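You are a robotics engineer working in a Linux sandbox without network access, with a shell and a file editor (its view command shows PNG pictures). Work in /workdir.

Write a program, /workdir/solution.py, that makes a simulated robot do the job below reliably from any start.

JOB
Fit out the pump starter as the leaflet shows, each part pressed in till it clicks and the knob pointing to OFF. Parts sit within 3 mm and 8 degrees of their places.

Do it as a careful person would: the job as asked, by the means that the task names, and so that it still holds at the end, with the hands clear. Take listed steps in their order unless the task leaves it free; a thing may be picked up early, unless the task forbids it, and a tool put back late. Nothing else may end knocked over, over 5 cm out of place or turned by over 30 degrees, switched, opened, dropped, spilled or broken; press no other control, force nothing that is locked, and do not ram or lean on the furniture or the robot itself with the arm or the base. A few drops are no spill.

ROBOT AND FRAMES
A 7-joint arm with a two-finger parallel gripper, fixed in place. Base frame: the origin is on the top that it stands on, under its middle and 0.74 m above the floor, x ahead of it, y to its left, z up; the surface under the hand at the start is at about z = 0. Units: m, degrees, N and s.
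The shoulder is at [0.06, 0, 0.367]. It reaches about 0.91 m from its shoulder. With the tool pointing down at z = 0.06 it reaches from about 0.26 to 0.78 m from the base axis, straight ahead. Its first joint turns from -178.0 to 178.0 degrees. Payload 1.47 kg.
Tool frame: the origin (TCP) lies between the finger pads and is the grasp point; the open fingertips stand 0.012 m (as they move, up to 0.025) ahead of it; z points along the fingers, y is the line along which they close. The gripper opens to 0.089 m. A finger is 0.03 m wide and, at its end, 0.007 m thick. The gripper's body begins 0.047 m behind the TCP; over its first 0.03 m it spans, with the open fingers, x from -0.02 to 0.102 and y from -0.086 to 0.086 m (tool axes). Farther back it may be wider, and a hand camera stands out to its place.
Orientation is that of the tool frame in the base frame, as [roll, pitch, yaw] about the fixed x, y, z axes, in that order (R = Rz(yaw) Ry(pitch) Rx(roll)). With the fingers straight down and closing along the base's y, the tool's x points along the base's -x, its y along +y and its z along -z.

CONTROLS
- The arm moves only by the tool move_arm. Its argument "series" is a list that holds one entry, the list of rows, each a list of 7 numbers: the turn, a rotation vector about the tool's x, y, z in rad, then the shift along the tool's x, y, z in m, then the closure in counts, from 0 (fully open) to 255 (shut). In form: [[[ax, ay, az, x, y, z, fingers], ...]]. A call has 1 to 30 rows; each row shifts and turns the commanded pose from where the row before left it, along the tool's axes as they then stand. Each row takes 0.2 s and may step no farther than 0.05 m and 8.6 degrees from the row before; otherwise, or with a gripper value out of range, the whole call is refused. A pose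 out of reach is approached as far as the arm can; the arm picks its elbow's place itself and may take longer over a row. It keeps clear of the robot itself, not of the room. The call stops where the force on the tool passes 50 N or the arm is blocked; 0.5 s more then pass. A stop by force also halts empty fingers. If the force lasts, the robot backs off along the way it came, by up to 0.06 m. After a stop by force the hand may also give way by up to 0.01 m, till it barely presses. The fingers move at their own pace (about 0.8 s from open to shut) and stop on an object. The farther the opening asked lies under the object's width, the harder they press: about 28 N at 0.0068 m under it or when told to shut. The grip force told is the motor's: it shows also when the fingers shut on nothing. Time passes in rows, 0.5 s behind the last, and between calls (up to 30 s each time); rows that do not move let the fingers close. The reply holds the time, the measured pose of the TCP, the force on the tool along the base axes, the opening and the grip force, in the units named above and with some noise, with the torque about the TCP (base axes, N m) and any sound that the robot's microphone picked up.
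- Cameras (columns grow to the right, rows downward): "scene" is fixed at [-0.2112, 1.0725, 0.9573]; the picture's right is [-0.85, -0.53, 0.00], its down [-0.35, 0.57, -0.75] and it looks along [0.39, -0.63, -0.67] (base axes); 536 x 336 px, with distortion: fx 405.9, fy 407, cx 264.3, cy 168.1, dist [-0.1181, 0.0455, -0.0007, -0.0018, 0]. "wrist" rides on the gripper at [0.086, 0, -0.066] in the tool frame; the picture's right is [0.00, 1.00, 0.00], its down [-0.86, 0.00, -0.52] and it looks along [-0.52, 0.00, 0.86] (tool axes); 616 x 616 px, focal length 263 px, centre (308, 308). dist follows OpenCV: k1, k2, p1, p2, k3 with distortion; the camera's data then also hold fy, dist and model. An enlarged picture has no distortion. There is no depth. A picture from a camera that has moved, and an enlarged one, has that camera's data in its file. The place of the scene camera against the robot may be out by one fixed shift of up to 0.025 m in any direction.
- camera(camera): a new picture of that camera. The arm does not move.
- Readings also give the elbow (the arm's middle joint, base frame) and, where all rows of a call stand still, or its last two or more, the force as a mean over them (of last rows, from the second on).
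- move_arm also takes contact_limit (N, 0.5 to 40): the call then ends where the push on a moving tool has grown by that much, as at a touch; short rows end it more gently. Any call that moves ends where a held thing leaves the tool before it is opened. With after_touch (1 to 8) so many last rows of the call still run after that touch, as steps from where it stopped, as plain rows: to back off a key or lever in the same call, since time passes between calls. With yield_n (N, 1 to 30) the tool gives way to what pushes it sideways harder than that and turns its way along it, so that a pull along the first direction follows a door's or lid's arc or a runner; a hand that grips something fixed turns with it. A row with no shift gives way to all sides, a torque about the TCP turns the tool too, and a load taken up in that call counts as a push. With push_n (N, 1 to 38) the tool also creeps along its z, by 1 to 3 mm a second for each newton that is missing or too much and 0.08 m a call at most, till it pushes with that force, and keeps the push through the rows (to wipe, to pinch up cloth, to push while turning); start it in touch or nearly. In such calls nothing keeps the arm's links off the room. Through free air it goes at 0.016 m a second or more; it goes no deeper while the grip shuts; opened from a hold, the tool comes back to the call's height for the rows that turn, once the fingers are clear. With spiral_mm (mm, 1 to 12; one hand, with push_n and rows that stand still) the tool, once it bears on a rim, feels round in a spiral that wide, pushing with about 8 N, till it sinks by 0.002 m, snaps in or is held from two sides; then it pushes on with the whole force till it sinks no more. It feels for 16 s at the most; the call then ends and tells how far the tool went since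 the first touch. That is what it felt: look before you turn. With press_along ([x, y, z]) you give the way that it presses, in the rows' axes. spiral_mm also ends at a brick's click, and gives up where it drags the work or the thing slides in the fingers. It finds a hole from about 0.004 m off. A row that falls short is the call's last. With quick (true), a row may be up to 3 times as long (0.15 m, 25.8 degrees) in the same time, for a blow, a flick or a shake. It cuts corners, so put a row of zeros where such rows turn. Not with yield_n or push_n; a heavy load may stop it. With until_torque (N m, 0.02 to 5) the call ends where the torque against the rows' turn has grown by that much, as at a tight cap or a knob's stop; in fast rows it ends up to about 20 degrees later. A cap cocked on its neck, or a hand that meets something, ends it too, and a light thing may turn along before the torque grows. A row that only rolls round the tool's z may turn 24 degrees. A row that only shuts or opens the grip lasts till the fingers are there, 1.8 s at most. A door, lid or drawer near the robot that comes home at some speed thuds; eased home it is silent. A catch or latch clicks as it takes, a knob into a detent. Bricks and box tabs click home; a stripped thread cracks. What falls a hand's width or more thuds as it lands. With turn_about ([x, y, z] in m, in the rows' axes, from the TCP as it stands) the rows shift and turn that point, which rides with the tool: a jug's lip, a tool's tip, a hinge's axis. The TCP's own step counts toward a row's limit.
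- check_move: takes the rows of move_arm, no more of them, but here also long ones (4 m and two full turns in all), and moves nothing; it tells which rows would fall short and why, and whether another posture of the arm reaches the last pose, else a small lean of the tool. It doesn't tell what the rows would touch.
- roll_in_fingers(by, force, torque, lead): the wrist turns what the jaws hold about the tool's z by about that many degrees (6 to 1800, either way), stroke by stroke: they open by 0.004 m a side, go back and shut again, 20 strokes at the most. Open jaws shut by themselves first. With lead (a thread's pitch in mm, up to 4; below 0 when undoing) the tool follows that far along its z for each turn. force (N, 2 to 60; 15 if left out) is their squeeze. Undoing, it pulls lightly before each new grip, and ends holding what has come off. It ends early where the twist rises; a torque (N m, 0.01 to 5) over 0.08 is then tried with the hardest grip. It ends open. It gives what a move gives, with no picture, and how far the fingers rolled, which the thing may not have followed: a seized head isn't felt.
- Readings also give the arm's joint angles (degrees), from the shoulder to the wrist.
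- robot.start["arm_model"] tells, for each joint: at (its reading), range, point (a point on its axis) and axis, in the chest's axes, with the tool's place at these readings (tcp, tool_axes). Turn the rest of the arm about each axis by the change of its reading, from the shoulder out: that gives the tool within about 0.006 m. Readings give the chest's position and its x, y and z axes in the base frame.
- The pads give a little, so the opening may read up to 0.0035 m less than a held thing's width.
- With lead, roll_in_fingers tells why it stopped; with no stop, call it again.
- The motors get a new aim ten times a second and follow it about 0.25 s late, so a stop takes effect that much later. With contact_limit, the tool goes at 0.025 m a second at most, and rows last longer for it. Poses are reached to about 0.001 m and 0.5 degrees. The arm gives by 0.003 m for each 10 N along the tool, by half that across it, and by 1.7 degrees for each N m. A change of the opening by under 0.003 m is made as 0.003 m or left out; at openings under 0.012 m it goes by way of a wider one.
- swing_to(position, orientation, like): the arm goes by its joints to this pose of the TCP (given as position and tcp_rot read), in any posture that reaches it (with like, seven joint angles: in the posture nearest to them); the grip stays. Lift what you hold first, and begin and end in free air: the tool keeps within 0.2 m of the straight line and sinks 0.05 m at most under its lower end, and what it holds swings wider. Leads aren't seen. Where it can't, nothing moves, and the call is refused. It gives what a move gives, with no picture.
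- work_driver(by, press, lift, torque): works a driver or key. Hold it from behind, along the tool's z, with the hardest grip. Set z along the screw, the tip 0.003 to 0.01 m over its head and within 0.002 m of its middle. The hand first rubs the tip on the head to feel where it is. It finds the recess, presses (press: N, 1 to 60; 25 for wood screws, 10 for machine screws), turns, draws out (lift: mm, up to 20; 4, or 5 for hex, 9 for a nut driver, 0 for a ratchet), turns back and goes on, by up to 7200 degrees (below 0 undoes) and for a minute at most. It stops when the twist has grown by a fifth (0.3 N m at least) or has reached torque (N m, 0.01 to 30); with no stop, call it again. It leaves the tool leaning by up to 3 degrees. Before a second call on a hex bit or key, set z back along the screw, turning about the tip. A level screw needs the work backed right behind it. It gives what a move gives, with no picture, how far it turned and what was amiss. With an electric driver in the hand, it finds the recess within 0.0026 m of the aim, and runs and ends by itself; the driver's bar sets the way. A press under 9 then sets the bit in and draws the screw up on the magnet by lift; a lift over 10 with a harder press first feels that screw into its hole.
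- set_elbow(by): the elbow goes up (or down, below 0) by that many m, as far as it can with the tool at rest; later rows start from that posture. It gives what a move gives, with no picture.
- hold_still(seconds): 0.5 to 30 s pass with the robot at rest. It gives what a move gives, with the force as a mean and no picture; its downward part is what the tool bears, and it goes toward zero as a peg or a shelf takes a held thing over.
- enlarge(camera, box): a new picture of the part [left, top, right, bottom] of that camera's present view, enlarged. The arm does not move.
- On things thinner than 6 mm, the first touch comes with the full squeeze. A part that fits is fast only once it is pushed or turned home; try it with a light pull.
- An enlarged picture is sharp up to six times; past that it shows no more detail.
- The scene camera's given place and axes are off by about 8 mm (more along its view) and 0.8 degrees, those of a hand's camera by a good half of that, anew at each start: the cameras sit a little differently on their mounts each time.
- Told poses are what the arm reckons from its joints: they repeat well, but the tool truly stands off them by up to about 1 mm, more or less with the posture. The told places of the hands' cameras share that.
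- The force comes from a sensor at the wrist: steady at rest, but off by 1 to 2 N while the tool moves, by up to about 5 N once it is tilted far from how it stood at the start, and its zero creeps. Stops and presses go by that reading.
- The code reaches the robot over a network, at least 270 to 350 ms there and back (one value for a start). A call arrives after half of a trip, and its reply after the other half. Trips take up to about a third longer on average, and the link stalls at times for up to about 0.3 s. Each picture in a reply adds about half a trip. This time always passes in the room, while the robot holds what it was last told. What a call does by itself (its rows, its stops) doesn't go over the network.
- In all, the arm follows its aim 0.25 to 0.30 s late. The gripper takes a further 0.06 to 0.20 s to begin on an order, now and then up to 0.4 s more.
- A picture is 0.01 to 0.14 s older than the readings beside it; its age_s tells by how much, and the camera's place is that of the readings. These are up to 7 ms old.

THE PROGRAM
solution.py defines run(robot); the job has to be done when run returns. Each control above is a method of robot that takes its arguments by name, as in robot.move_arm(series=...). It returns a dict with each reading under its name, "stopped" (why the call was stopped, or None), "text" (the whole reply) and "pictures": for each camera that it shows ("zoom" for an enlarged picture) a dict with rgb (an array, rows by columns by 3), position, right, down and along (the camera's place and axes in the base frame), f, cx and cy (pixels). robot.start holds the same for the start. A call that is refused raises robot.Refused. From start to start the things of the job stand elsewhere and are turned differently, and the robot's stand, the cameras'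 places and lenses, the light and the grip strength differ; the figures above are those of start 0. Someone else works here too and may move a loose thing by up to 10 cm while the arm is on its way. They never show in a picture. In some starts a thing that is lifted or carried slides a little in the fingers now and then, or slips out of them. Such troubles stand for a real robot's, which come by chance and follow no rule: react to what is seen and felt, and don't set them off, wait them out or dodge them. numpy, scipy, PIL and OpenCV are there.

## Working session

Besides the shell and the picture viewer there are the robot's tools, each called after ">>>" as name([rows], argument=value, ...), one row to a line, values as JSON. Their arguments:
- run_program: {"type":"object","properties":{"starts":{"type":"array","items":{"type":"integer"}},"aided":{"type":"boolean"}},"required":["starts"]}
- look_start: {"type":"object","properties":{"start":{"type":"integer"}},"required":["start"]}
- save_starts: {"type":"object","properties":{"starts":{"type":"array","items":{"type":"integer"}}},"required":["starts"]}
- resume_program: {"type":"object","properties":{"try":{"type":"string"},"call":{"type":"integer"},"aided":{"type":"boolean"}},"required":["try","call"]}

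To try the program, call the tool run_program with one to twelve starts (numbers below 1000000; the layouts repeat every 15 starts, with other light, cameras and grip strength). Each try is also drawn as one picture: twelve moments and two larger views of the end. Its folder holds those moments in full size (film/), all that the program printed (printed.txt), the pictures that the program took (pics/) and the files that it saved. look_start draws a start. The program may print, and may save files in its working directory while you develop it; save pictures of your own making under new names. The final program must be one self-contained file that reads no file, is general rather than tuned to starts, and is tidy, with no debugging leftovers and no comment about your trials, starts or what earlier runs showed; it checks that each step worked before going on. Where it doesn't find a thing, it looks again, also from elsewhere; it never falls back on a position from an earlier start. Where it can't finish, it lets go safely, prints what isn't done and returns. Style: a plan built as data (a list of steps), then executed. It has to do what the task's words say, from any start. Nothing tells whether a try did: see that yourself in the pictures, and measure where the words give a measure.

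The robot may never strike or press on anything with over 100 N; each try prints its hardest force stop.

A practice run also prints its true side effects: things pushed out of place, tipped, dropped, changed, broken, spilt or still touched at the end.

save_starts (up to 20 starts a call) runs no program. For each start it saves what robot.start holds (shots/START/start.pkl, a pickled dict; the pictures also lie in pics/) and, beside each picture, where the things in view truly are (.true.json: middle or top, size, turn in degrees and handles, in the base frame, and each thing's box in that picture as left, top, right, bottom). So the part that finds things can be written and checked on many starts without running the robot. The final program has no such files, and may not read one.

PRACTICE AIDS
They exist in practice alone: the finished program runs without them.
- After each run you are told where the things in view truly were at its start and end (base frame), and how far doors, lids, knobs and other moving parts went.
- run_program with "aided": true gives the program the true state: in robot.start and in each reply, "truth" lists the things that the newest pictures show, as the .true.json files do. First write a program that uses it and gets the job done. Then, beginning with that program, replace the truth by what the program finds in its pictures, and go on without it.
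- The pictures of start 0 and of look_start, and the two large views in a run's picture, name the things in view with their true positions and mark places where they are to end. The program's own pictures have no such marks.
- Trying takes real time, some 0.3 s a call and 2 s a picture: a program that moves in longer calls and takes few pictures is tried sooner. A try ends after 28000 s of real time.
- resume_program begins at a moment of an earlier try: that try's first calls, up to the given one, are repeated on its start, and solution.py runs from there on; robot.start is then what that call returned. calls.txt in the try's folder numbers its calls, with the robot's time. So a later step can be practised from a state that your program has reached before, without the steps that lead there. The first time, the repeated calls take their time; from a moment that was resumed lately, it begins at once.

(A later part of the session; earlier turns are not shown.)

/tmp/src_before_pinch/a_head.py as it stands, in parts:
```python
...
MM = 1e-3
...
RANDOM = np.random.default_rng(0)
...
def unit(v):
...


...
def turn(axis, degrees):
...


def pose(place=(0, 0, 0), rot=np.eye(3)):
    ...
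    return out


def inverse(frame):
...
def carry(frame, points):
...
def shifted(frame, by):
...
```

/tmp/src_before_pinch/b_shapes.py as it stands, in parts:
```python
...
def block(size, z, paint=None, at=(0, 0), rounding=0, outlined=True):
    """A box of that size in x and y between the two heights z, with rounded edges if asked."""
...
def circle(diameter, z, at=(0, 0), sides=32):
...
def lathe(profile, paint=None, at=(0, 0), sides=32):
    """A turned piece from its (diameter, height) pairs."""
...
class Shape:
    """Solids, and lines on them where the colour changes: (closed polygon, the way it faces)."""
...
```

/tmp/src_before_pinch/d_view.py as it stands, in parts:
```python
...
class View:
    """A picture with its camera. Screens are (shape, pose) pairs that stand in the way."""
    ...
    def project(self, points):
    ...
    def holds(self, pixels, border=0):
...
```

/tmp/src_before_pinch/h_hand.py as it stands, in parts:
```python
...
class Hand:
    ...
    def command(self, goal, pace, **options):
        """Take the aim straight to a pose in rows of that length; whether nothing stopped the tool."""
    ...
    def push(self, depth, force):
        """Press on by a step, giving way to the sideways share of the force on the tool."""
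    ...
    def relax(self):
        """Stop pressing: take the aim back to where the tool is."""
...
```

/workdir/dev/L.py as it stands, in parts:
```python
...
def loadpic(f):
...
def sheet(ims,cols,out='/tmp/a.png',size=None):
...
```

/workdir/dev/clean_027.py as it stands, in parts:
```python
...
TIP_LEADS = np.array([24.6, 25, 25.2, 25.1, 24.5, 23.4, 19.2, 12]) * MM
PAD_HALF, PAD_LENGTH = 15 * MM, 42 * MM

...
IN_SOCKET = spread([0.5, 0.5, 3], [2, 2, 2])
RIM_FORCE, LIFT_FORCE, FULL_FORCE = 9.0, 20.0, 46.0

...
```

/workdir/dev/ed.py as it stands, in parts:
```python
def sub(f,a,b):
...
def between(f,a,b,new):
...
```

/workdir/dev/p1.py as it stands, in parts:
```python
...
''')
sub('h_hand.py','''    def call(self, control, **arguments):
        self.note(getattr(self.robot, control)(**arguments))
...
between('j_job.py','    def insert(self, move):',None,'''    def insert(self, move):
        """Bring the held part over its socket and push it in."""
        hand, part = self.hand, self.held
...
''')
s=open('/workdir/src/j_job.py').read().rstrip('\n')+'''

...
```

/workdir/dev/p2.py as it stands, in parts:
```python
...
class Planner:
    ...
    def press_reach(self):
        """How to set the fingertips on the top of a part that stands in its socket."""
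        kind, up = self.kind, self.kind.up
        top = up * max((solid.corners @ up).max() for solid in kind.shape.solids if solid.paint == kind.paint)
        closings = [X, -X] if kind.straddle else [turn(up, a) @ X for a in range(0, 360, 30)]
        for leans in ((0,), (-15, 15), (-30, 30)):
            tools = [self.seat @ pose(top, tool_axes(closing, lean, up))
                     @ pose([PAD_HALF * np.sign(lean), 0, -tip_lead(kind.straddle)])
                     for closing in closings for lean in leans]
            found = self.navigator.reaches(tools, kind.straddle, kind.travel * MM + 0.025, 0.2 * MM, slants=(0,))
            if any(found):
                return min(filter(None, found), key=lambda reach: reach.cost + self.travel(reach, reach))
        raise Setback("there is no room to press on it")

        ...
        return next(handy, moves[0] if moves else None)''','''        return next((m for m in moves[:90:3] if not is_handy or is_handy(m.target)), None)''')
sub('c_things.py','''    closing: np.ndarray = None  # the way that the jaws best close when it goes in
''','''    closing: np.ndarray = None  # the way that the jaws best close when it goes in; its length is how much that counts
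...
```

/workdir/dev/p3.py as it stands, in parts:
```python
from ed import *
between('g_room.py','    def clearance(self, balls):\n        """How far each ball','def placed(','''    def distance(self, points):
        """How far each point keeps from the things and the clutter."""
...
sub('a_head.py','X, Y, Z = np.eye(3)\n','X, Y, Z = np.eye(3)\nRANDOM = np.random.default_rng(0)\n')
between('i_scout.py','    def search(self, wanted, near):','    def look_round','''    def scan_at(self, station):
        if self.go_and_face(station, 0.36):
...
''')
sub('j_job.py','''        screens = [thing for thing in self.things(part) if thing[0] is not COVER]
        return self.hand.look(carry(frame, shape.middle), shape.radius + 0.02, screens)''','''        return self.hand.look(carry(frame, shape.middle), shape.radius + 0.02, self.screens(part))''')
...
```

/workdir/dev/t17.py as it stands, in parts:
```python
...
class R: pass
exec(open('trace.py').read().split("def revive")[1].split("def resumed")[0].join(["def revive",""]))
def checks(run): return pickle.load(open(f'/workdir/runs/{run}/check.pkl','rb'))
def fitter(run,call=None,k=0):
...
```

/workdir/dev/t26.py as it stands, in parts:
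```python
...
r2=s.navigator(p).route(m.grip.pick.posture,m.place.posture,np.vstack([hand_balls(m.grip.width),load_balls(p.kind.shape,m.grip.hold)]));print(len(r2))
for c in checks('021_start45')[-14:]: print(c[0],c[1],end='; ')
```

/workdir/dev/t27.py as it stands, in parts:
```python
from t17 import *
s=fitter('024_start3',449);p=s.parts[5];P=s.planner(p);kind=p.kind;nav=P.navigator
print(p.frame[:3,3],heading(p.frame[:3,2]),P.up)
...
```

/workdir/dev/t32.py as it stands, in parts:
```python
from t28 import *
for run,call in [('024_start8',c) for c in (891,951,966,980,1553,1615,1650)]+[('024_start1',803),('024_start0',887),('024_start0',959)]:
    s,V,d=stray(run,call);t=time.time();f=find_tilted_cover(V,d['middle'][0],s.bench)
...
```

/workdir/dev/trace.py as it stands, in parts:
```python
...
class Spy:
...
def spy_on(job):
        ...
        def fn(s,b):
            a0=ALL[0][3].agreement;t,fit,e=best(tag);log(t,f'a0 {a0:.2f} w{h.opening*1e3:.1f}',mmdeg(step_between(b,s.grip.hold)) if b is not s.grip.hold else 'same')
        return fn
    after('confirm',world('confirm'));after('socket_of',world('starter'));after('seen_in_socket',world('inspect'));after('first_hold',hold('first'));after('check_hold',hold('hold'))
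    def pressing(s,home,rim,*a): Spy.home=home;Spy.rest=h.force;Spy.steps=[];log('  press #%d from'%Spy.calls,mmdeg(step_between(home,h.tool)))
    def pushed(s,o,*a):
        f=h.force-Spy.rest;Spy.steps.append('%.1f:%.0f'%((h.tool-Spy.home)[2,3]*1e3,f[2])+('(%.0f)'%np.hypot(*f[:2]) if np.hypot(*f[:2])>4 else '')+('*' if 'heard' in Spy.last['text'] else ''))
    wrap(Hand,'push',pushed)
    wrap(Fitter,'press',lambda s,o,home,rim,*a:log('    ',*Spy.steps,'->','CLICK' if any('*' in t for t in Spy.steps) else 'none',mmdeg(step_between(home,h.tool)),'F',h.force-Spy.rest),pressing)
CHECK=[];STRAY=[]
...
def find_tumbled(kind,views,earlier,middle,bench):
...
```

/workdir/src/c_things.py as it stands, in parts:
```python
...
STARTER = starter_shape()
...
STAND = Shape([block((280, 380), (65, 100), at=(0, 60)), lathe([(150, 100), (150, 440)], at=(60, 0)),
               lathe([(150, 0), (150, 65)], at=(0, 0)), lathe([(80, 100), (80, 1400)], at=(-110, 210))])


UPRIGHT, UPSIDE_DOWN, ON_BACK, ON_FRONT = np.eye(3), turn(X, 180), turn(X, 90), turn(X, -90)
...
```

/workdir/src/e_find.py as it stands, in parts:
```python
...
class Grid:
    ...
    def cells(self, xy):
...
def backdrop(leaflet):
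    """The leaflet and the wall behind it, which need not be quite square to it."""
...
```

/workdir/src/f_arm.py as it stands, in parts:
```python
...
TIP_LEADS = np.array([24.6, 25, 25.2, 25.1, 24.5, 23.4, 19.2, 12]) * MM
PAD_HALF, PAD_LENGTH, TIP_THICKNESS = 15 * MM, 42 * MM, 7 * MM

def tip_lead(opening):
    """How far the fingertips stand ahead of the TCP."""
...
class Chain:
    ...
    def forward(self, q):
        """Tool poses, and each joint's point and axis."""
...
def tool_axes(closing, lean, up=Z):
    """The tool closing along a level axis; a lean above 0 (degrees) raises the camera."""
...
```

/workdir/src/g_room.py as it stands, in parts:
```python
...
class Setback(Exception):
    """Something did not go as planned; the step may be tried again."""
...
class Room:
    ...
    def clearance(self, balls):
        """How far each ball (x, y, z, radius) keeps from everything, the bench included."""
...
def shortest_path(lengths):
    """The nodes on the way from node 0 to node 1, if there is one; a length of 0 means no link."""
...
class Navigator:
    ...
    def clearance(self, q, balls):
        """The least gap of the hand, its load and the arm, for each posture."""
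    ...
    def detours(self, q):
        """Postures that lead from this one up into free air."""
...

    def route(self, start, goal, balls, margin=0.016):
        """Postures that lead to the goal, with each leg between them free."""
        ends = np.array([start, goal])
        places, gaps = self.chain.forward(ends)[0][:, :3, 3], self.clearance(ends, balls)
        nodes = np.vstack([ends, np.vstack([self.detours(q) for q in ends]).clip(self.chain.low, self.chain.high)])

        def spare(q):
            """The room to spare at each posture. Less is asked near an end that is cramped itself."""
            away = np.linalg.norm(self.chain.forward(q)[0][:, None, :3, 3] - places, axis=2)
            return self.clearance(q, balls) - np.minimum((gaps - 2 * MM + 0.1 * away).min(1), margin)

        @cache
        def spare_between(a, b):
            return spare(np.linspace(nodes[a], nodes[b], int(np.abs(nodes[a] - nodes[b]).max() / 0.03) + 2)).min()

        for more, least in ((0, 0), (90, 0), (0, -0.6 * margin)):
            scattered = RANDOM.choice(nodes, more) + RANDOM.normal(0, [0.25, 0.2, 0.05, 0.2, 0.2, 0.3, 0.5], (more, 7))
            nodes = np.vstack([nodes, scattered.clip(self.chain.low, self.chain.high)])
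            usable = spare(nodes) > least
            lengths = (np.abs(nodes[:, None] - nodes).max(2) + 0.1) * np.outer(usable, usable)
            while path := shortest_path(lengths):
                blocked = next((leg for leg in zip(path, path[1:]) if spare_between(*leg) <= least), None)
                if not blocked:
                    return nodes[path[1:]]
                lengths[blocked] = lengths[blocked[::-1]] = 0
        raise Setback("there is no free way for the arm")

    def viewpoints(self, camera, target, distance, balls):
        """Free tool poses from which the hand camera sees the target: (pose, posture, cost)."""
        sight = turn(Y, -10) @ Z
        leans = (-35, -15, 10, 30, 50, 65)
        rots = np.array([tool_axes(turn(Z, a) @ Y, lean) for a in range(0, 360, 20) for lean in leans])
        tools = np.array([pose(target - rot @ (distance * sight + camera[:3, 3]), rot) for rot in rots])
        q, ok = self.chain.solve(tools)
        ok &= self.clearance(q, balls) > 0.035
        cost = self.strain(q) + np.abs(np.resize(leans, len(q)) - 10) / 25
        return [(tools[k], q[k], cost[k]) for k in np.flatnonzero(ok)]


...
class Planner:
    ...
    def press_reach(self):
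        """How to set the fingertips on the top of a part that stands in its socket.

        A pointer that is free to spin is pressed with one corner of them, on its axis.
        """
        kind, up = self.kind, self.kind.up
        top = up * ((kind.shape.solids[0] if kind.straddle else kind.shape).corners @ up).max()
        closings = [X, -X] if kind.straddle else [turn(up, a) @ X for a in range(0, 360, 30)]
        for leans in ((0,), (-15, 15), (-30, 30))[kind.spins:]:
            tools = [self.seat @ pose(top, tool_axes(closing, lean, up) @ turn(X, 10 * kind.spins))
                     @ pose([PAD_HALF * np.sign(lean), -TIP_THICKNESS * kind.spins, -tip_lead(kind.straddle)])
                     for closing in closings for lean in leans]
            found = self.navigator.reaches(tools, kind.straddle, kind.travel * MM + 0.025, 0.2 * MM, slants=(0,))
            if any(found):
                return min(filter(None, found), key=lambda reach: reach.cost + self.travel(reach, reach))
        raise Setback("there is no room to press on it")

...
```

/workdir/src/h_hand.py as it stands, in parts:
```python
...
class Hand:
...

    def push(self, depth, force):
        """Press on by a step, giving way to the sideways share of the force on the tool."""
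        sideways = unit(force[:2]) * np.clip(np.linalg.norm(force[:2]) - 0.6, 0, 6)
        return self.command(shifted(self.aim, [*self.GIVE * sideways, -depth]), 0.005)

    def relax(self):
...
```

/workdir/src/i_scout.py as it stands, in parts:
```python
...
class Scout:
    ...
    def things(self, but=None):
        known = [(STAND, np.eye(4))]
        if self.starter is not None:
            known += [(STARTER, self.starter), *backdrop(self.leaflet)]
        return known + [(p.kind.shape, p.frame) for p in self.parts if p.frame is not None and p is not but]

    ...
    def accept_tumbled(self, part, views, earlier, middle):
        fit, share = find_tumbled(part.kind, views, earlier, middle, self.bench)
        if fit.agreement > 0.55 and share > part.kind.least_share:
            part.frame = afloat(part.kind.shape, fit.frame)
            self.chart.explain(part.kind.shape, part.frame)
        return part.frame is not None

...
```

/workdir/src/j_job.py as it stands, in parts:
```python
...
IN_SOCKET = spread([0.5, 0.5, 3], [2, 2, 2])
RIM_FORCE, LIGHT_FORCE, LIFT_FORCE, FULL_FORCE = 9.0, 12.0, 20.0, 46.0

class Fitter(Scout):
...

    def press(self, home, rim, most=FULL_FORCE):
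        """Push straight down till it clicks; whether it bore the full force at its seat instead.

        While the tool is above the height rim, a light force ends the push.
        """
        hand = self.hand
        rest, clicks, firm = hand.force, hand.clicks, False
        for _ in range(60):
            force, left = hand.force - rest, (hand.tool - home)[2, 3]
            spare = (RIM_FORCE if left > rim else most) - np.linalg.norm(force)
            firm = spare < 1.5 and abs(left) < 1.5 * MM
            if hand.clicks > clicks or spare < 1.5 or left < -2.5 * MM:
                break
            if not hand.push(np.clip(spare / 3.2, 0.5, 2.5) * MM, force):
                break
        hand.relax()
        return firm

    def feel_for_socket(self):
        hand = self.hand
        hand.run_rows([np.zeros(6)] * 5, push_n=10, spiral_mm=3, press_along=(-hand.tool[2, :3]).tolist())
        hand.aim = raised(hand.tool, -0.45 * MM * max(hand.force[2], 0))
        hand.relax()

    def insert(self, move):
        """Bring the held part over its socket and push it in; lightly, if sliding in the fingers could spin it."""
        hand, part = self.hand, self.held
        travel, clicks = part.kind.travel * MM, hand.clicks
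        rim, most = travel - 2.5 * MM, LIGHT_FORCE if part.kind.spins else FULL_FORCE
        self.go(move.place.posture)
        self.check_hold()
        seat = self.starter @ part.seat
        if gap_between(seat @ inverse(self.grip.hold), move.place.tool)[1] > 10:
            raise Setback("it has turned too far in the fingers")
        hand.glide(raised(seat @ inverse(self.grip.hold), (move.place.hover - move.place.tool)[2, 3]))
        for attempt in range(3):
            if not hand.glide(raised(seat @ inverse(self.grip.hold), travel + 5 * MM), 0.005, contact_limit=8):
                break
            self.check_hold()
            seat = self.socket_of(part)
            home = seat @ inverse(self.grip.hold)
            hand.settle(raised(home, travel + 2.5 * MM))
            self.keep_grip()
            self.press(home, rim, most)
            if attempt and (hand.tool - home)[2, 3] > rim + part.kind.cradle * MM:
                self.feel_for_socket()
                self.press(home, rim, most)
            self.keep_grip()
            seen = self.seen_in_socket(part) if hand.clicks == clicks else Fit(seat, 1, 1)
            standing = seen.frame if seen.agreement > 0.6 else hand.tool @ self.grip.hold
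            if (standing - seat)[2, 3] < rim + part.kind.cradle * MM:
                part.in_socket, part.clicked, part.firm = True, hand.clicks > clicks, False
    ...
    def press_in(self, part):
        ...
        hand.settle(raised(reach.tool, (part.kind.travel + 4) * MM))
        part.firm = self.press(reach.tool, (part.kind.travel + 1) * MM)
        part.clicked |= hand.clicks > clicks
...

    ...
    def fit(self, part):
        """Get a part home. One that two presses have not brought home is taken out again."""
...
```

```bash
cd /workdir/runs; for f in 02[4-9]*/trace.txt 03*/trace.txt; do awk -v r=${f%/*} '/^==/{p=$2} p=="knob" && /first|hold|inspect|press|CLICK|none|SETBACK|move_arm/{print r,$0}' $f; done > /tmp/knob.txt; grep -c . /tmp/knob.txt; grep "^028_start62\|^030_start7[0-4]" /tmp/knob.txt | cut -c1-230
```

```text
717
028_start62   first #857 a0.96 s0.75 a0 0.96 w26.1 [0.65 -0.28 -0.01 -0.03 0.07 0.09]
028_start62   hold #861 a0.92 s0.74 a0 0.92 w26.1 same
028_start62   hold #864 a0.95 s0.74 a0 0.95 w26.1 same
028_start62   press #872 from [0.01 0.35 10.75 0.18 0.04 -0.26]
028_start62      8.2:0 6.1:0 3.4:0 1.4:0 1.0:5 0.8:13 0.8:18(5) 0.7:22 -1.0:22 -3.0:25 -> none [-0.29 -0.35 -2.65 -0.32 -1.01 -0.14] F [0.4 0.3 0.5]
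028_start62   inspect #884 a0.70 s0.70 [0.17 -1.01 0.11 1.32 -0.10 -16.06]
028_start62   inspect #887 a0.79 s1.00 [0.19 -1.24 -0.22 0.26 0.25 -16.10]
028_start62   press #897 from [0.08 0.27 11.20 -0.14 -0.00 -0.17]
028_start62      9.5:0 7.5:-0 3.6:0 1.8:0 0.4:2 0.3:8 0.2:15(4) 0.2:18 0.1:25 -0.8:27* -> CLICK [-0.02 0.77 -0.60 0.21 -0.22 -0.07] F [-0.5  0.   1.1]
028_start62   inspect #911 a0.79 s1.00 [0.46 -1.06 -1.48 0.62 0.78 -15.85]
030_start70   first #896 a0.96 s0.78 a0 0.96 w25.9 [-0.62 0.00 0.14 0.05 -0.17 -0.05]
030_start70   hold #900 a0.95 s0.78 a0 0.95 w25.9 same
030_start70   hold #903 a0.95 s0.78 a0 0.95 w25.9 same
030_start70   press #905 from [0.18 0.04 10.49 -0.13 -0.22 0.26]
030_start70      9.4:3 9.3:10 -> none [0.18 0.04 9.49 -0.14 -0.11 -0.24] F [ 0.  -0.2 -0.6]
030_start70   inspect #909 a0.99 s0.78 [-0.14 0.07 8.45 -0.26 0.86 -0.13]
030_start70   hold #911 a0.96 s0.78 a0 0.96 w25.9 same
030_start70   press #913 from [0.25 0.04 10.97 0.33 0.08 -0.28]
030_start70      10.0:7 9.7:10 -> none [0.15 -0.06 9.67 -0.04 -0.12 -0.31] F [-0.1  0.   0.6]
030_start70    #917 t1377 move_arm the tool went since the first touch: [-0.0009, 0.0002, -0.0078] / stopped in row 5: it sank and bears again, or is held from two sides; the commanded pose is now the measured one F [0.2, 0.6, 1.0
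030_start70   press #918 from [-0.95 0.54 1.87 -0.04 -0.22 -0.31]
030_start70      1.5:7 1.4:12 -> none [-0.85 0.34 1.67 -0.04 -0.22 -0.31] F [-0.1 -0.2  1.3]
030_start70   inspect #922 a0.96 s0.78 [-0.25 -0.02 0.66 -0.10 1.33 -0.17]
030_start70   inspect #925 a0.98 s1.00 [0.00 -0.21 0.67 -0.02 -0.15 -0.07]
030_start70   press #935 from [-0.12 -0.46 12.16 -0.16 -0.09 0.14]
030_start70      9.7:0 7.5:-0 4.4:0 2.2:-0 1.1:2 0.8:9 -0.3:17(5)* -> CLICK [-0.02 -0.36 -0.14 -0.16 -0.09 0.14] F [-0.1  0.   1. ]
030_start70   inspect #946 a0.99 s1.00 [-0.06 0.22 -0.40 0.12 -0.79 -0.05]
030_start71   first #804 a0.98 s0.74 a0 0.98 w25.9 [0.53 0.10 0.86 0.02 0.11 0.20]
030_start71   hold #808 a0.95 s0.74 a0 0.95 w25.9 same
030_start71   hold #811 a0.96 s0.74 a0 0.96 w25.9 same
030_start71   press #813 from [-0.02 -0.12 10.46 0.32 -0.28 0.34]
030_start71      8.0:0 5.4:-0 3.3:-0 0.9:-0 0.6:7 0.6:9 0.5:11 -> none [-0.12 -0.02 0.76 -0.12 -0.34 0.30] F [0.1 0.  0.6]
030_start71   inspect #822 a0.96 s0.75 [0.41 0.42 0.73 0.41 -0.14 0.26]
030_start71   inspect #825 a0.99 s1.00 [0.23 0.25 0.34 -0.33 0.42 0.10]
030_start71   press #829 from [0.04 -0.08 12.30 -0.00 -0.10 0.08]
030_start71      10.1:-0 7.6:-0 4.4:-0 2.5:-0 0.7:1 0.6:7 0.5:14(5) 0.4:15 -0.6:21(5)* -> CLICK [-0.96 -0.38 -0.40 0.30 0.00 -0.32] F [-0.4  0.8  0.4]
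030_start71   inspect #842 a0.99 s1.00 [0.32 0.47 -0.67 -0.04 0.04 -0.31]
030_start72   first #794 a1.00 s0.75 a0 1.00 w30.9 [-0.70 -0.31 0.65 -0.31 0.02 -0.86]
030_start72   hold #797 a1.00 s0.75 a0 1.00 w30.9 same
030_start72   first #868 a0.92 s0.67 a0 0.92 w25.5 [-1.16 -0.30 0.47 -0.01 -0.01 0.04]
030_start72   hold #872 a1.00 s0.67 a0 1.00 w25.5 same
030_start72   hold #875 a0.98 s0.67 a0 0.98 w25.5 same
030_start72   press #879 from [0.26 0.11 10.70 -0.01 0.07 -0.14]
030_start72      8.2:-0 6.0:0 2.3:0 1.6:4 1.5:10 -> none [0.46 0.21 1.60 -0.01 0.07 -0.14] F [-0.2  0.   0.8]
030_start72   inspect #886 a0.99 s0.67 [-0.01 1.32 0.65 -0.23 -0.00 -0.45]
030_start72   inspect #889 a0.99 s1.00 [0.03 1.28 0.41 -0.65 -0.10 -0.68]
030_start72   press #894 from [-0.28 -0.16 12.00 -0.08 -0.29 0.09]
030_start72      9.3:0 7.0:0 5.0:-0 1.5:0 0.7:4 0.7:14 0.7:16 0.6:21 0.5:27 -0.5:30(4)* -> CLICK [0.92 0.34 -0.30 -0.23 -0.45 -0.41] F [ 0.1 -0.1  1.3]
030_start72   inspect #908 a1.00 s1.00 [0.13 0.55 -0.36 -0.96 0.25 4.64]
030_start73   first #725 a0.96 s0.68 a0 0.96 w25.5 [-0.31 -0.70 -0.11 -0.00 0.12 -0.52]
030_start73   hold #728 a0.99 s0.68 a0 0.99 w25.5 same
030_start73   first #796 a0.98 s0.80 a0 0.98 w25.5 [0.32 -0.67 0.24 -0.20 0.10 0.50]
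030_start73   hold #801 a0.98 s0.79 a0 0.98 w25.5 same
030_start73   hold #804 a0.98 s0.79 a0 0.98 w25.5 same
030_start73   press #806 from [0.30 0.02 10.43 -0.08 -0.06 0.12]
030_start73      8.5:0 5.6:0 3.1:0 1.2:4 1.0:10 1.1:9 1.0:12 -> none [0.30 -0.28 1.23 -0.24 0.05 0.12] F [-0.2 -0.6  1.2]
030_start73   inspect #815 a0.99 s0.80 [0.69 0.43 1.19 0.05 0.36 -0.20]
030_start73   inspect #818 a0.93 s1.00 [0.46 0.20 0.68 -0.73 0.57 -0.12]
030_start73   press #824 from [-0.16 -0.20 12.10 -0.24 -0.21 -0.11]
030_start73      9.2:0 7.0:0 4.6:0 2.1:-0 0.8:6 0.9:7 1.0:15 0.9:22 0.8:26 -0.3:32* -> CLICK [0.14 -3.20 -0.10 -0.27 -0.07 -0.11] F [0.6 0.5 0.9]
030_start73   inspect #838 a0.98 s1.00 [0.50 0.30 -0.60 -0.75 0.61 9.50]
030_start73   first #845 a0.96 s0.86 a0 0.96 w26.1 [-0.39 -0.74 -0.38 -0.02 -0.12 0.25]
030_start73    #846 t1289 move_arm heard: pop / stopped in row 2: FORCE F [-1.9, -0.7, 1.5]
030_start73   SETBACK #848 fit the knob, pointing to OFF it is caught on something
030_start73   first #882 a0.97 s0.73 a0 0.97 w25.5 [-0.71 -0.68 -0.29 -0.23 0.23 -0.47]
030_start73   hold #885 a1.00 s0.73 a0 1.00 w25.5 same
030_start73   hold #888 a0.99 s0.73 a0 0.99 w25.5 same
030_start73   press #896 from [1.05 -0.05 10.59 0.12 0.15 -0.19]
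030_start73      8.8:3 8.7:9 -> none [0.45 0.05 8.69 0.12 0.15 -0.19] F [0.  0.3 0.4]
030_start73   inspect #900 a0.99 s0.75 [0.46 -0.02 8.98 0.29 -0.84 0.30]
030_start73   hold #902 a0.99 s0.73 a0 0.99 w25.5 same
030_start73   press #904 from [-0.11 -0.10 10.06 0.00 0.00 0.06]
030_start73      8.2:0 8.1:6 8.1:8 -> none [-0.61 -0.60 7.86 -0.06 -0.08 0.03] F [-0.2 -0.1 -0.5]
030_start73    #909 t1391 move_arm the tool went since the first touch: [-0.0001, 0.0014, -0.0085] / stopped in row 5: it sank and bears again, or is held from two sides; the commanded pose is now the measured one F [-0.5, 0.7, 1.
030_start73   press #910 from [-0.81 -0.20 0.06 -0.41 -0.06 0.09]
030_start73      -0.0:5 -0.1:11 -> none [-0.71 -0.30 0.06 -0.41 -0.06 0.09] F [0.  0.3 0.6]
030_start73   inspect #914 a1.00 s0.76 [-0.52 -0.16 0.95 0.43 -1.18 0.03]
030_start73   inspect #917 a1.00 s1.00 [-0.63 -0.12 0.84 -0.03 -0.32 -0.03]
030_start73   press #927 from [-0.46 1.20 11.30 -0.04 0.14 -0.21]
030_start73      8.9:0 6.6:0 3.2:0 1.8:0 0.8:8 1.0:10 0.9:18 0.8:23(4) 0.6:29(5) -0.2:32* -> CLICK [-0.16 -0.60 0.10 -0.46 -0.19 -0.20] F [-0.2 -0.4  1.6]
030_start73   inspect #941 a1.00 s1.00 [-0.70 -0.22 -0.81 0.42 -0.53 2.57]
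030_start74   first #786 a0.92 s0.74 a0 0.92 w25.9 [-0.29 0.02 0.23 0.11 0.14 0.18]
030_start74   hold #789 a0.95 s0.74 a0 0.95 w25.9 same
030_start74   first #801 a0.98 s0.69 a0 0.98 w25.6 [-0.46 -0.10 0.68 -0.04 0.11 0.36]
030_start74   hold #806 a0.97 s0.69 a0 0.97 w25.6 same
030_start74   hold #809 a0.97 s0.69 a0 0.97 w25.6 same
030_start74   press #813 from [-0.11 -0.26 10.87 -0.40 -0.00 0.07]
030_start74      8.2:0 5.9:0 3.6:0 1.0:-0 0.8:5 0.8:11 -> none [0.69 0.24 0.97 -0.38 -0.10 0.09] F [ 0.4 -0.7  1.2]
030_start74   inspect #821 a0.98 s0.69 [0.48 -0.03 0.97 0.09 0.10 -0.17]
030_start74   inspect #824 a0.98 s1.00 [0.56 -0.02 0.73 0.59 0.39 -0.18]
030_start74   press #828 from [0.26 0.07 12.20 -0.10 0.02 0.16]
030_start74      9.7:-0 6.5:0 4.6:0 2.3:0 0.7:3 0.5:10 0.4:14 -0.7:17* -> CLICK [0.06 -0.23 -0.50 -0.05 -0.20 0.16] F [0.  0.3 1.1]
030_start74   inspect #840 a0.99 s1.00 [-0.43 -0.29 -0.76 0.17 0.02 -0.36]
```

```bash
cd /workdir/runs; grep -h -B3 -A3 "move_arm stopped in row 1: the force on the tool passed" 031*/trace.txt | cut -c1-250; echo; grep "^02[4-8]" /tmp/knob.txt | grep -A1 CLICK | grep -v "^--" | cut -c1-200 | awk '{ if ($0 ~ /CLICK/) {n=split($0,a," ->"); m=split(a[1],b," "); printf "%s %s %s %s |",b[1],b[m-2],b[m-1],b[m]} else print $NF}' | head -60
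```

```text
  inspect #193 a0.99 s1.00 [-0.05 1.11 0.51 -0.52 -0.07 -0.68]
   #197 POSTURE [-13.  -2.  -0. 150.  14.  47.  -8.] [1.0, -1.9, -14.4, 150.2, 13.7, 47.0, -7.7]
  press #199 from [-0.21 0.32 12.25 -0.12 -0.07 -0.10]
   #209 t335 move_arm stopped in row 1: the force on the tool passed its limit at 101 N (the readings are from after the stop); the commanded pose is now the measured one F [-1.7, -0.8, 4.5]
     9.7:-0 7.1:-0 4.7:-0 2.6:-0 0.0:2 -0.2:9 -0.4:13 -0.5:19(5) -1.0:25 -0.3:5* -> CLICK [0.39 -0.68 -0.85 -0.23 -0.87 -0.32] F [-1.2 -1.3  3.1]
  inspect #213 a0.98 s1.00 [-0.29 0.39 -0.37 -0.77 -1.01 0.05]
   #217 POSTURE [ -14.    0.    0.  134.   12.   51. -122.] [0.5, 0.1, -14.8, 133.4, 11.6, 51.3, -122.0]
--
  inspect #169 a0.92 s0.79 [0.61 0.15 1.16 0.38 0.62 -0.05]
  inspect #172 a0.92 s1.00 [0.60 -0.02 0.96 -0.72 0.69 -0.18]
  press #176 from [-0.21 0.10 10.95 0.10 0.01 0.01]
   #186 t295 move_arm stopped in row 1: the force on the tool passed its limit at 50 N (the readings are from after the stop); the commanded pose is now the measured one F [-1.8, 2.0, 4.3]
     9.0:0 6.9:-0 4.3:-0 0.8:0 0.3:4 0.3:11 0.1:17(5) -0.2:21 -0.7:24 -0.4:4* -> CLICK [-0.01 1.10 -0.35 -0.90 -0.09 -0.22] F [-1.2  2.   3.8]
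  inspect #190 a0.99 s0.99 [0.27 0.44 -0.44 -0.92 0.15 0.37]
 move #204 SEAT -12>-12 w26 skew0 c0.6 from [ 0.18 -0.29] to [ 0.18 -0.29]
--
  inspect #461 a0.97 s0.77 [0.06 0.69 0.91 0.59 -0.51 0.24]
  inspect #464 a0.98 s1.00 [-0.24 0.65 0.66 -0.54 0.01 0.36]
  press #468 from [0.09 -0.20 11.64 0.10 0.10 0.01]
   #476 t713 move_arm stopped in row 1: the force on the tool passed its limit at 50 N (the readings are from after the stop); the commanded pose is now the measured one F [-1.1, 1.3, 6.5]
     9.6:0 7.1:0 4.7:0 2.3:0 0.4:3 0.1:8 -0.6:14 -0.1:6* -> CLICK [0.09 -0.40 -0.46 -0.50 -0.09 -0.05] F [-1.7  0.1  2.8]
  inspect #480 a0.98 s0.99 [-0.11 0.39 -0.67 -0.94 0.09 0.48]
   #488 POSTURE [-11.   1.  -0. 139. -48.  51. -57.] [-23.4, 0.7, 12.1, 138.8, -47.8, 50.9, -56.7]

026_start1 0.3:18 0.2:25(5) -0.4:26* |0.03]
026_start10 -2.4:22 -2.5:30 -4.2:32* |-2.23]
026_start3 0.8:14(4) 0.8:16 -0.4:20* |0.01]
026_start8 0.6:15(4) 0.5:18 -0.4:21* |0.14]
028_start60 0.6:10 0.5:15 -0.2:19* |0.03]
028_start62 0.2:18 0.1:25 -0.8:27* |-15.85]
028_start63 0.2:26 0.2:27 -0.6:31(4)* |-0.01]
028_start64 0.3:23 -1.4:23 -4.1:23* |0.13]
028_start65 0.8:9 0.7:14 -0.3:16* |0.09]
028_start66 1.0:19 0.3:23 -2.2:23* |1.26]
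028_start67 0.8:10 0.7:15 -0.5:21(5)* |0.00]
028_start69 0.4:13(5) 0.4:14 -0.5:18* |0.19]
```

```bash
cd /workdir/dev; cat > /tmp/x.py <<'E'
from ed import *
sub('g_room.py','''        """How to set the fingertips on the top of a part that stands in its socket.

        A pointer that is free to spin is pressed with one corner of them, on its axis.
        """
''','''        """How to set the fingertips on the top of a part that stands in its socket."""
''')
sub('g_room.py','''        for leans in ((0,), (-15, 15), (-30, 30))[kind.spins:]:
            tools = [self.seat @ pose(top, tool_axes(closing, lean, up) @ turn(X, 10 * kind.spins))
                     @ pose([PAD_HALF * np.sign(lean), -TIP_THICKNESS * kind.spins, -tip_lead(kind.straddle)])
''','''        for leans in ((0,), (-15, 15), (-30, 30)):
            tools = [self.seat @ pose(top, tool_axes(closing, lean, up))
                     @ pose([PAD_HALF * np.sign(lean), 0, -tip_lead(kind.straddle)])
''')
sub('f_arm.py','PAD_HALF, PAD_LENGTH, TIP_THICKNESS = 15 * MM, 42 * MM, 7 * MM','PAD_HALF, PAD_LENGTH = 15 * MM, 42 * MM')
between('g_room.py','    def route(self','    def viewpoints(self','''    def route(self, start, goal, balls):
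        """Postures that lead to the goal, with each leg between them free; by a wide margin if that can be."""
        ends = np.array([start, goal])
        places, gaps = self.chain.forward(ends)[0][:, :3, 3], self.clearance(ends, balls)
        nodes = np.vstack([ends, np.vstack([self.detours(q) for q in ends]).clip(self.chain.low, self.chain.high)])

        def spare(q, margin):
            """The room to spare at each posture. Less is asked near an end that is cramped itself."""
            away = np.linalg.norm(self.chain.forward(q)[0][:, None, :3, 3] - places, axis=2)
            return self.clearance(q, balls) - np.minimum((gaps - 2 * MM + 0.1 * away).min(1), margin)

        @cache
        def spare_between(a, b, margin):
            count = int(np.abs(nodes[a] - nodes[b]).max() / 0.03) + 2
            return spare(np.linspace(nodes[a], nodes[b], count), margin).min()

        for more, margin, least in ((0, 0.045, 0), (90, 0.045, 0), (0, 0.02, 0), (0, 0.016, -0.01)):
            scattered = RANDOM.choice(nodes, more) + RANDOM.normal(0, [0.25, 0.2, 0.05, 0.2, 0.2, 0.3, 0.5], (more, 7))
            nodes = np.vstack([nodes, scattered.clip(self.chain.low, self.chain.high)])
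            usable = spare(nodes, margin) > least
            lengths = (np.abs(nodes[:, None] - nodes).max(2) + 0.1) * np.outer(usable, usable)
            while path := shortest_path(lengths):
                blocked = next((leg for leg in zip(path, path[1:]) if spare_between(*leg, margin) <= least), None)
                if not blocked:
                    return nodes[path[1:]]
                lengths[blocked] = lengths[blocked[::-1]] = 0
        raise Setback("there is no free way for the arm")

''')
sub('c_things.py','''               lathe([(150, 0), (150, 65)], at=(0, 0)), lathe([(80, 100), (80, 1400)], at=(-110, 210))])

''','''               lathe([(150, 0), (150, 65)], at=(0, 0)), lathe([(80, 100), (80, 1400)], at=(-110, 210))])
NEIGHBOURS = Shape([block((800, 800), (0, 280), at=(x, 150)) for x in (-1200, 1060)])  # the next workplaces
''')
sub('i_scout.py','known += [(STARTER, self.starter), *backdrop(self.leaflet)]','known += [(STARTER, self.starter), (NEIGHBOURS, self.starter), *backdrop(self.leaflet)]')
sub('i_scout.py','''        fit, share = find_tumbled(part.kind, views, earlier, middle, self.bench)
        if fit.agreement > 0.55 and share > part.kind.least_share:''','''        fit, share = find_tumbled(part.kind, views, earlier, middle, self.bench)
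        if fit.agreement > 0.55 and share > 2.3 * part.kind.least_share:''')
sub('h_hand.py','''    def push(self, depth, force):
        """Press on by a step, giving way to the sideways share of the force on the tool."""
        sideways = unit(force[:2]) * np.clip(np.linalg.norm(force[:2]) - 0.6, 0, 6)
        return self.command(shifted(self.aim, [*self.GIVE * sideways, -depth]), 0.005)
''','''    def push(self, depth, force, drift):
        """Press on by a step, giving way to the sideways share of the force on the tool and undoing a drift."""
        sideways = unit(force[:2]) * np.clip(np.linalg.norm(force[:2]) - 0.6, 0, 6)
        return self.command(shifted(self.aim, [*self.GIVE * sideways - 0.8 * drift, -depth]), 0.005)
''')
between('j_job.py','    def press(self','    def feel_for_socket','''    def press(self, part, home, rim):
        """Push straight down till it clicks; whether it bore the full force at its seat instead.

        While the tool is above the height rim, a light force ends the push. A part that can spin gets
        short steps, and the fingers must neither slide down its sides nor drag across its top.
        """
        hand, spins = self.hand, part.kind.spins
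        rest, clicks, firm, floor = hand.force, hand.clicks, False, -2.5 * MM
        for _ in range(60):
            force, (*drift, left) = hand.force - rest, (hand.tool - home)[:3, 3]
            spare = (RIM_FORCE if left > rim else FULL_FORCE) - np.linalg.norm(force)
            firm = spare < 1.5 and abs(left) < 1.5 * MM
            if hand.clicks > clicks or spare < 1.5 or left < floor:
                break
            if spins and force[2] > RIM_FORCE:
                floor = max(floor, left - 0.8 * MM)
            step = np.clip(spare / 3.2, 0.5, 0.9 if spins and left < 3.5 * MM else 2.5) * MM
            if not hand.push(step, force, np.multiply(drift, spins and self.held is None)):
                break
        hand.relax()
        return firm

''')
sub('j_job.py','RIM_FORCE, LIGHT_FORCE, LIFT_FORCE, FULL_FORCE = 9.0, 12.0, 20.0, 46.0','RIM_FORCE, LIFT_FORCE, FULL_FORCE = 9.0, 20.0, 46.0')
sub('j_job.py','''push it in; lightly, if sliding in the fingers could spin it."""''','''push it in."""''')
sub('j_job.py','''        travel, clicks = part.kind.travel * MM, hand.clicks
        rim, most = travel - 2.5 * MM, LIGHT_FORCE if part.kind.spins else FULL_FORCE
''','''        travel, clicks = part.kind.travel * MM, hand.clicks
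        rim = travel - 2.5 * MM
''')
s=open('/workdir/src/j_job.py').read().replace('self.press(home, rim, most)','self.press(part, home, rim)').replace('self.press(reach.tool,','self.press(part, reach.tool,');open('/workdir/src/j_job.py','w').write(s)
s=open('trace.py').read().replace("def pressing(s,home,rim,*a)","def pressing(s,part,home,rim,*a)").replace("lambda s,o,home,rim,*a:","lambda s,o,part,home,rim,*a:");open('trace.py','w').write(s)
E
PYTHONPATH=.:$PYTHONPATH python3 /tmp/x.py; grep -n "self.press(" ../src/j_job.py; cat mk.sh; cat > /tmp/y.py <<'E'
from t17 import *
run='031_start72';s=fitter(run)
for f in sorted(glob.glob(f'/workdir/runs/{run}/pics/5*_zoom.png'))[:3]:
    v=View(loadpic(f));print(f[-12:],v.project(np.array([-.08,.45,0.01])),v.size)
ims=[np.array(Image.open(f'/workdir/runs/{run}/pics/{n}').convert('RGB')) for n in ('515_wrist.png','517_wrist.png')]
for f in sorted(glob.glob(f'/workdir/runs/{run}/pics/5[1-2]*_zoom.png')):
    v=View(loadpic(f));p=v.project(np.array([-.08,.45,0.01]))
    if v.holds(p): ims.append(v.rgb);print(f)
sheet(ims[:4],2,size=450)
E
OMP_NUM_THREADS=1 PYTHONPATH=.:$PYTHONPATH python3 /tmp/y.py
```

```text
208:            self.press(part, home, rim)
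211:                self.press(part, home, rim)
228:        part.firm = self.press(part, reach.tool, (part.kind.travel + 1) * MM)
#!/bin/bash
cd /workdir; cat src/[a-z]_*.py ${@/#/dev/} > solution.py; python3 -m py_compile solution.py
500_zoom.png [-724.29  169.09] [616 616]
510_zoom.png [2052.11 1174.87] [616 616]
521_zoom.png [369.87 352.29] [616 616]
/workdir/runs/031_start72/pics/521_zoom.png
```

View /tmp/a.png

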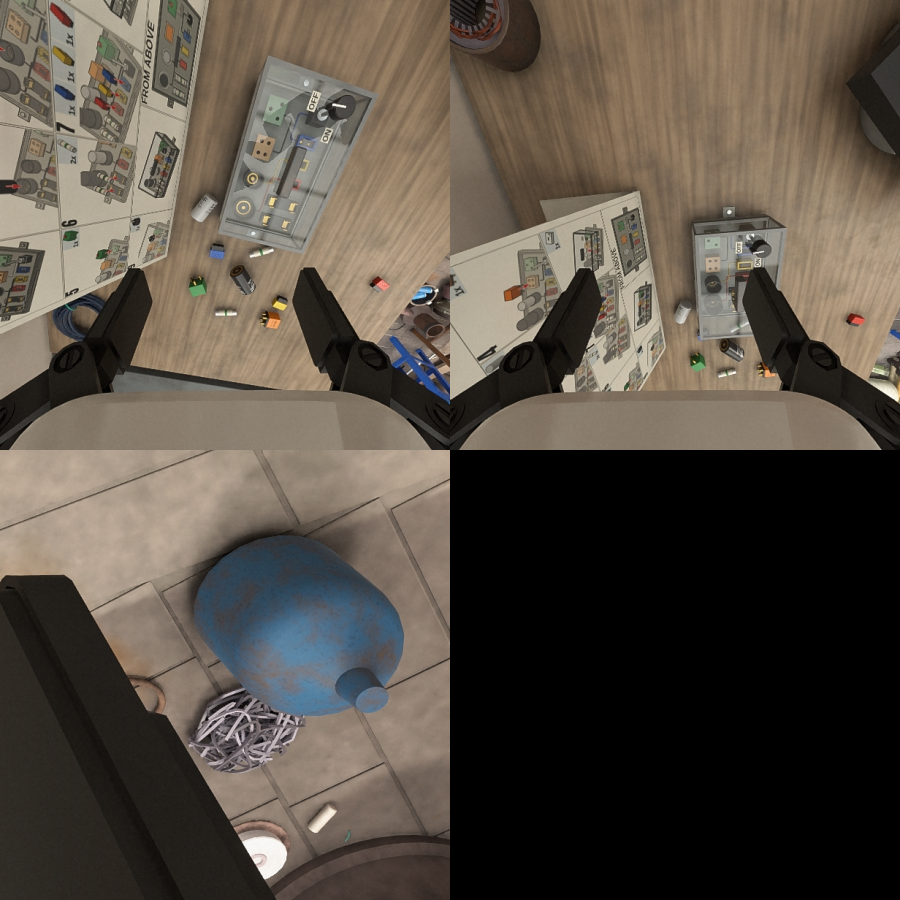

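```bash
cd /workdir/dev; cat > /tmp/y.py <<'E'
from t17 import *
seen={10: '021_start25', 5: '021_start35', 6: '021_start36', 0: '021_start45', 4: '021_start49', 7: '021_start52', 1: '024_start1', 3: '024_start3', 8: '024_start8', 2: '028_start62', 9: '028_start69', 11: '030_start71', 12: '030_start72', 13: '030_start73', 14: '030_start74'}
ims=[]
for n in sorted(seen):
    s=fitter(seen[n],k=-1)
    xy=np.moveaxis(np.mgrid[.5:-.8:-.004,-.8:.8:.004],0,-1)[...,::-1]
    P=carry(s.starter,np.dstack([xy,0*xy[...,0]]));c=s.chart.grid.cells(P)
    img=np.dstack([s.chart.taken[c]*200,s.chart.bare[c]*140,0*s.chart.bare[c]]).astype(np.uint8)
    for y in (-.3,-.4,-.5): img[int((.5-y)/.004),::3]=(255,255,255)
    b=inverse(s.starter)[:2,3];cv2.circle(img,(int((b[0]+.8)/.004),int((.5-b[1])/.004)),18,(0,200,255))
    cv2.putText(img,str(n),(3,20),0,.7,(255,255,0));ims.append(img)
sheet(ims,4)
E
OMP_NUM_THREADS=1 PYTHONPATH=.:$PYTHONPATH python3 /tmp/y.py
```

```text
(no output)
```

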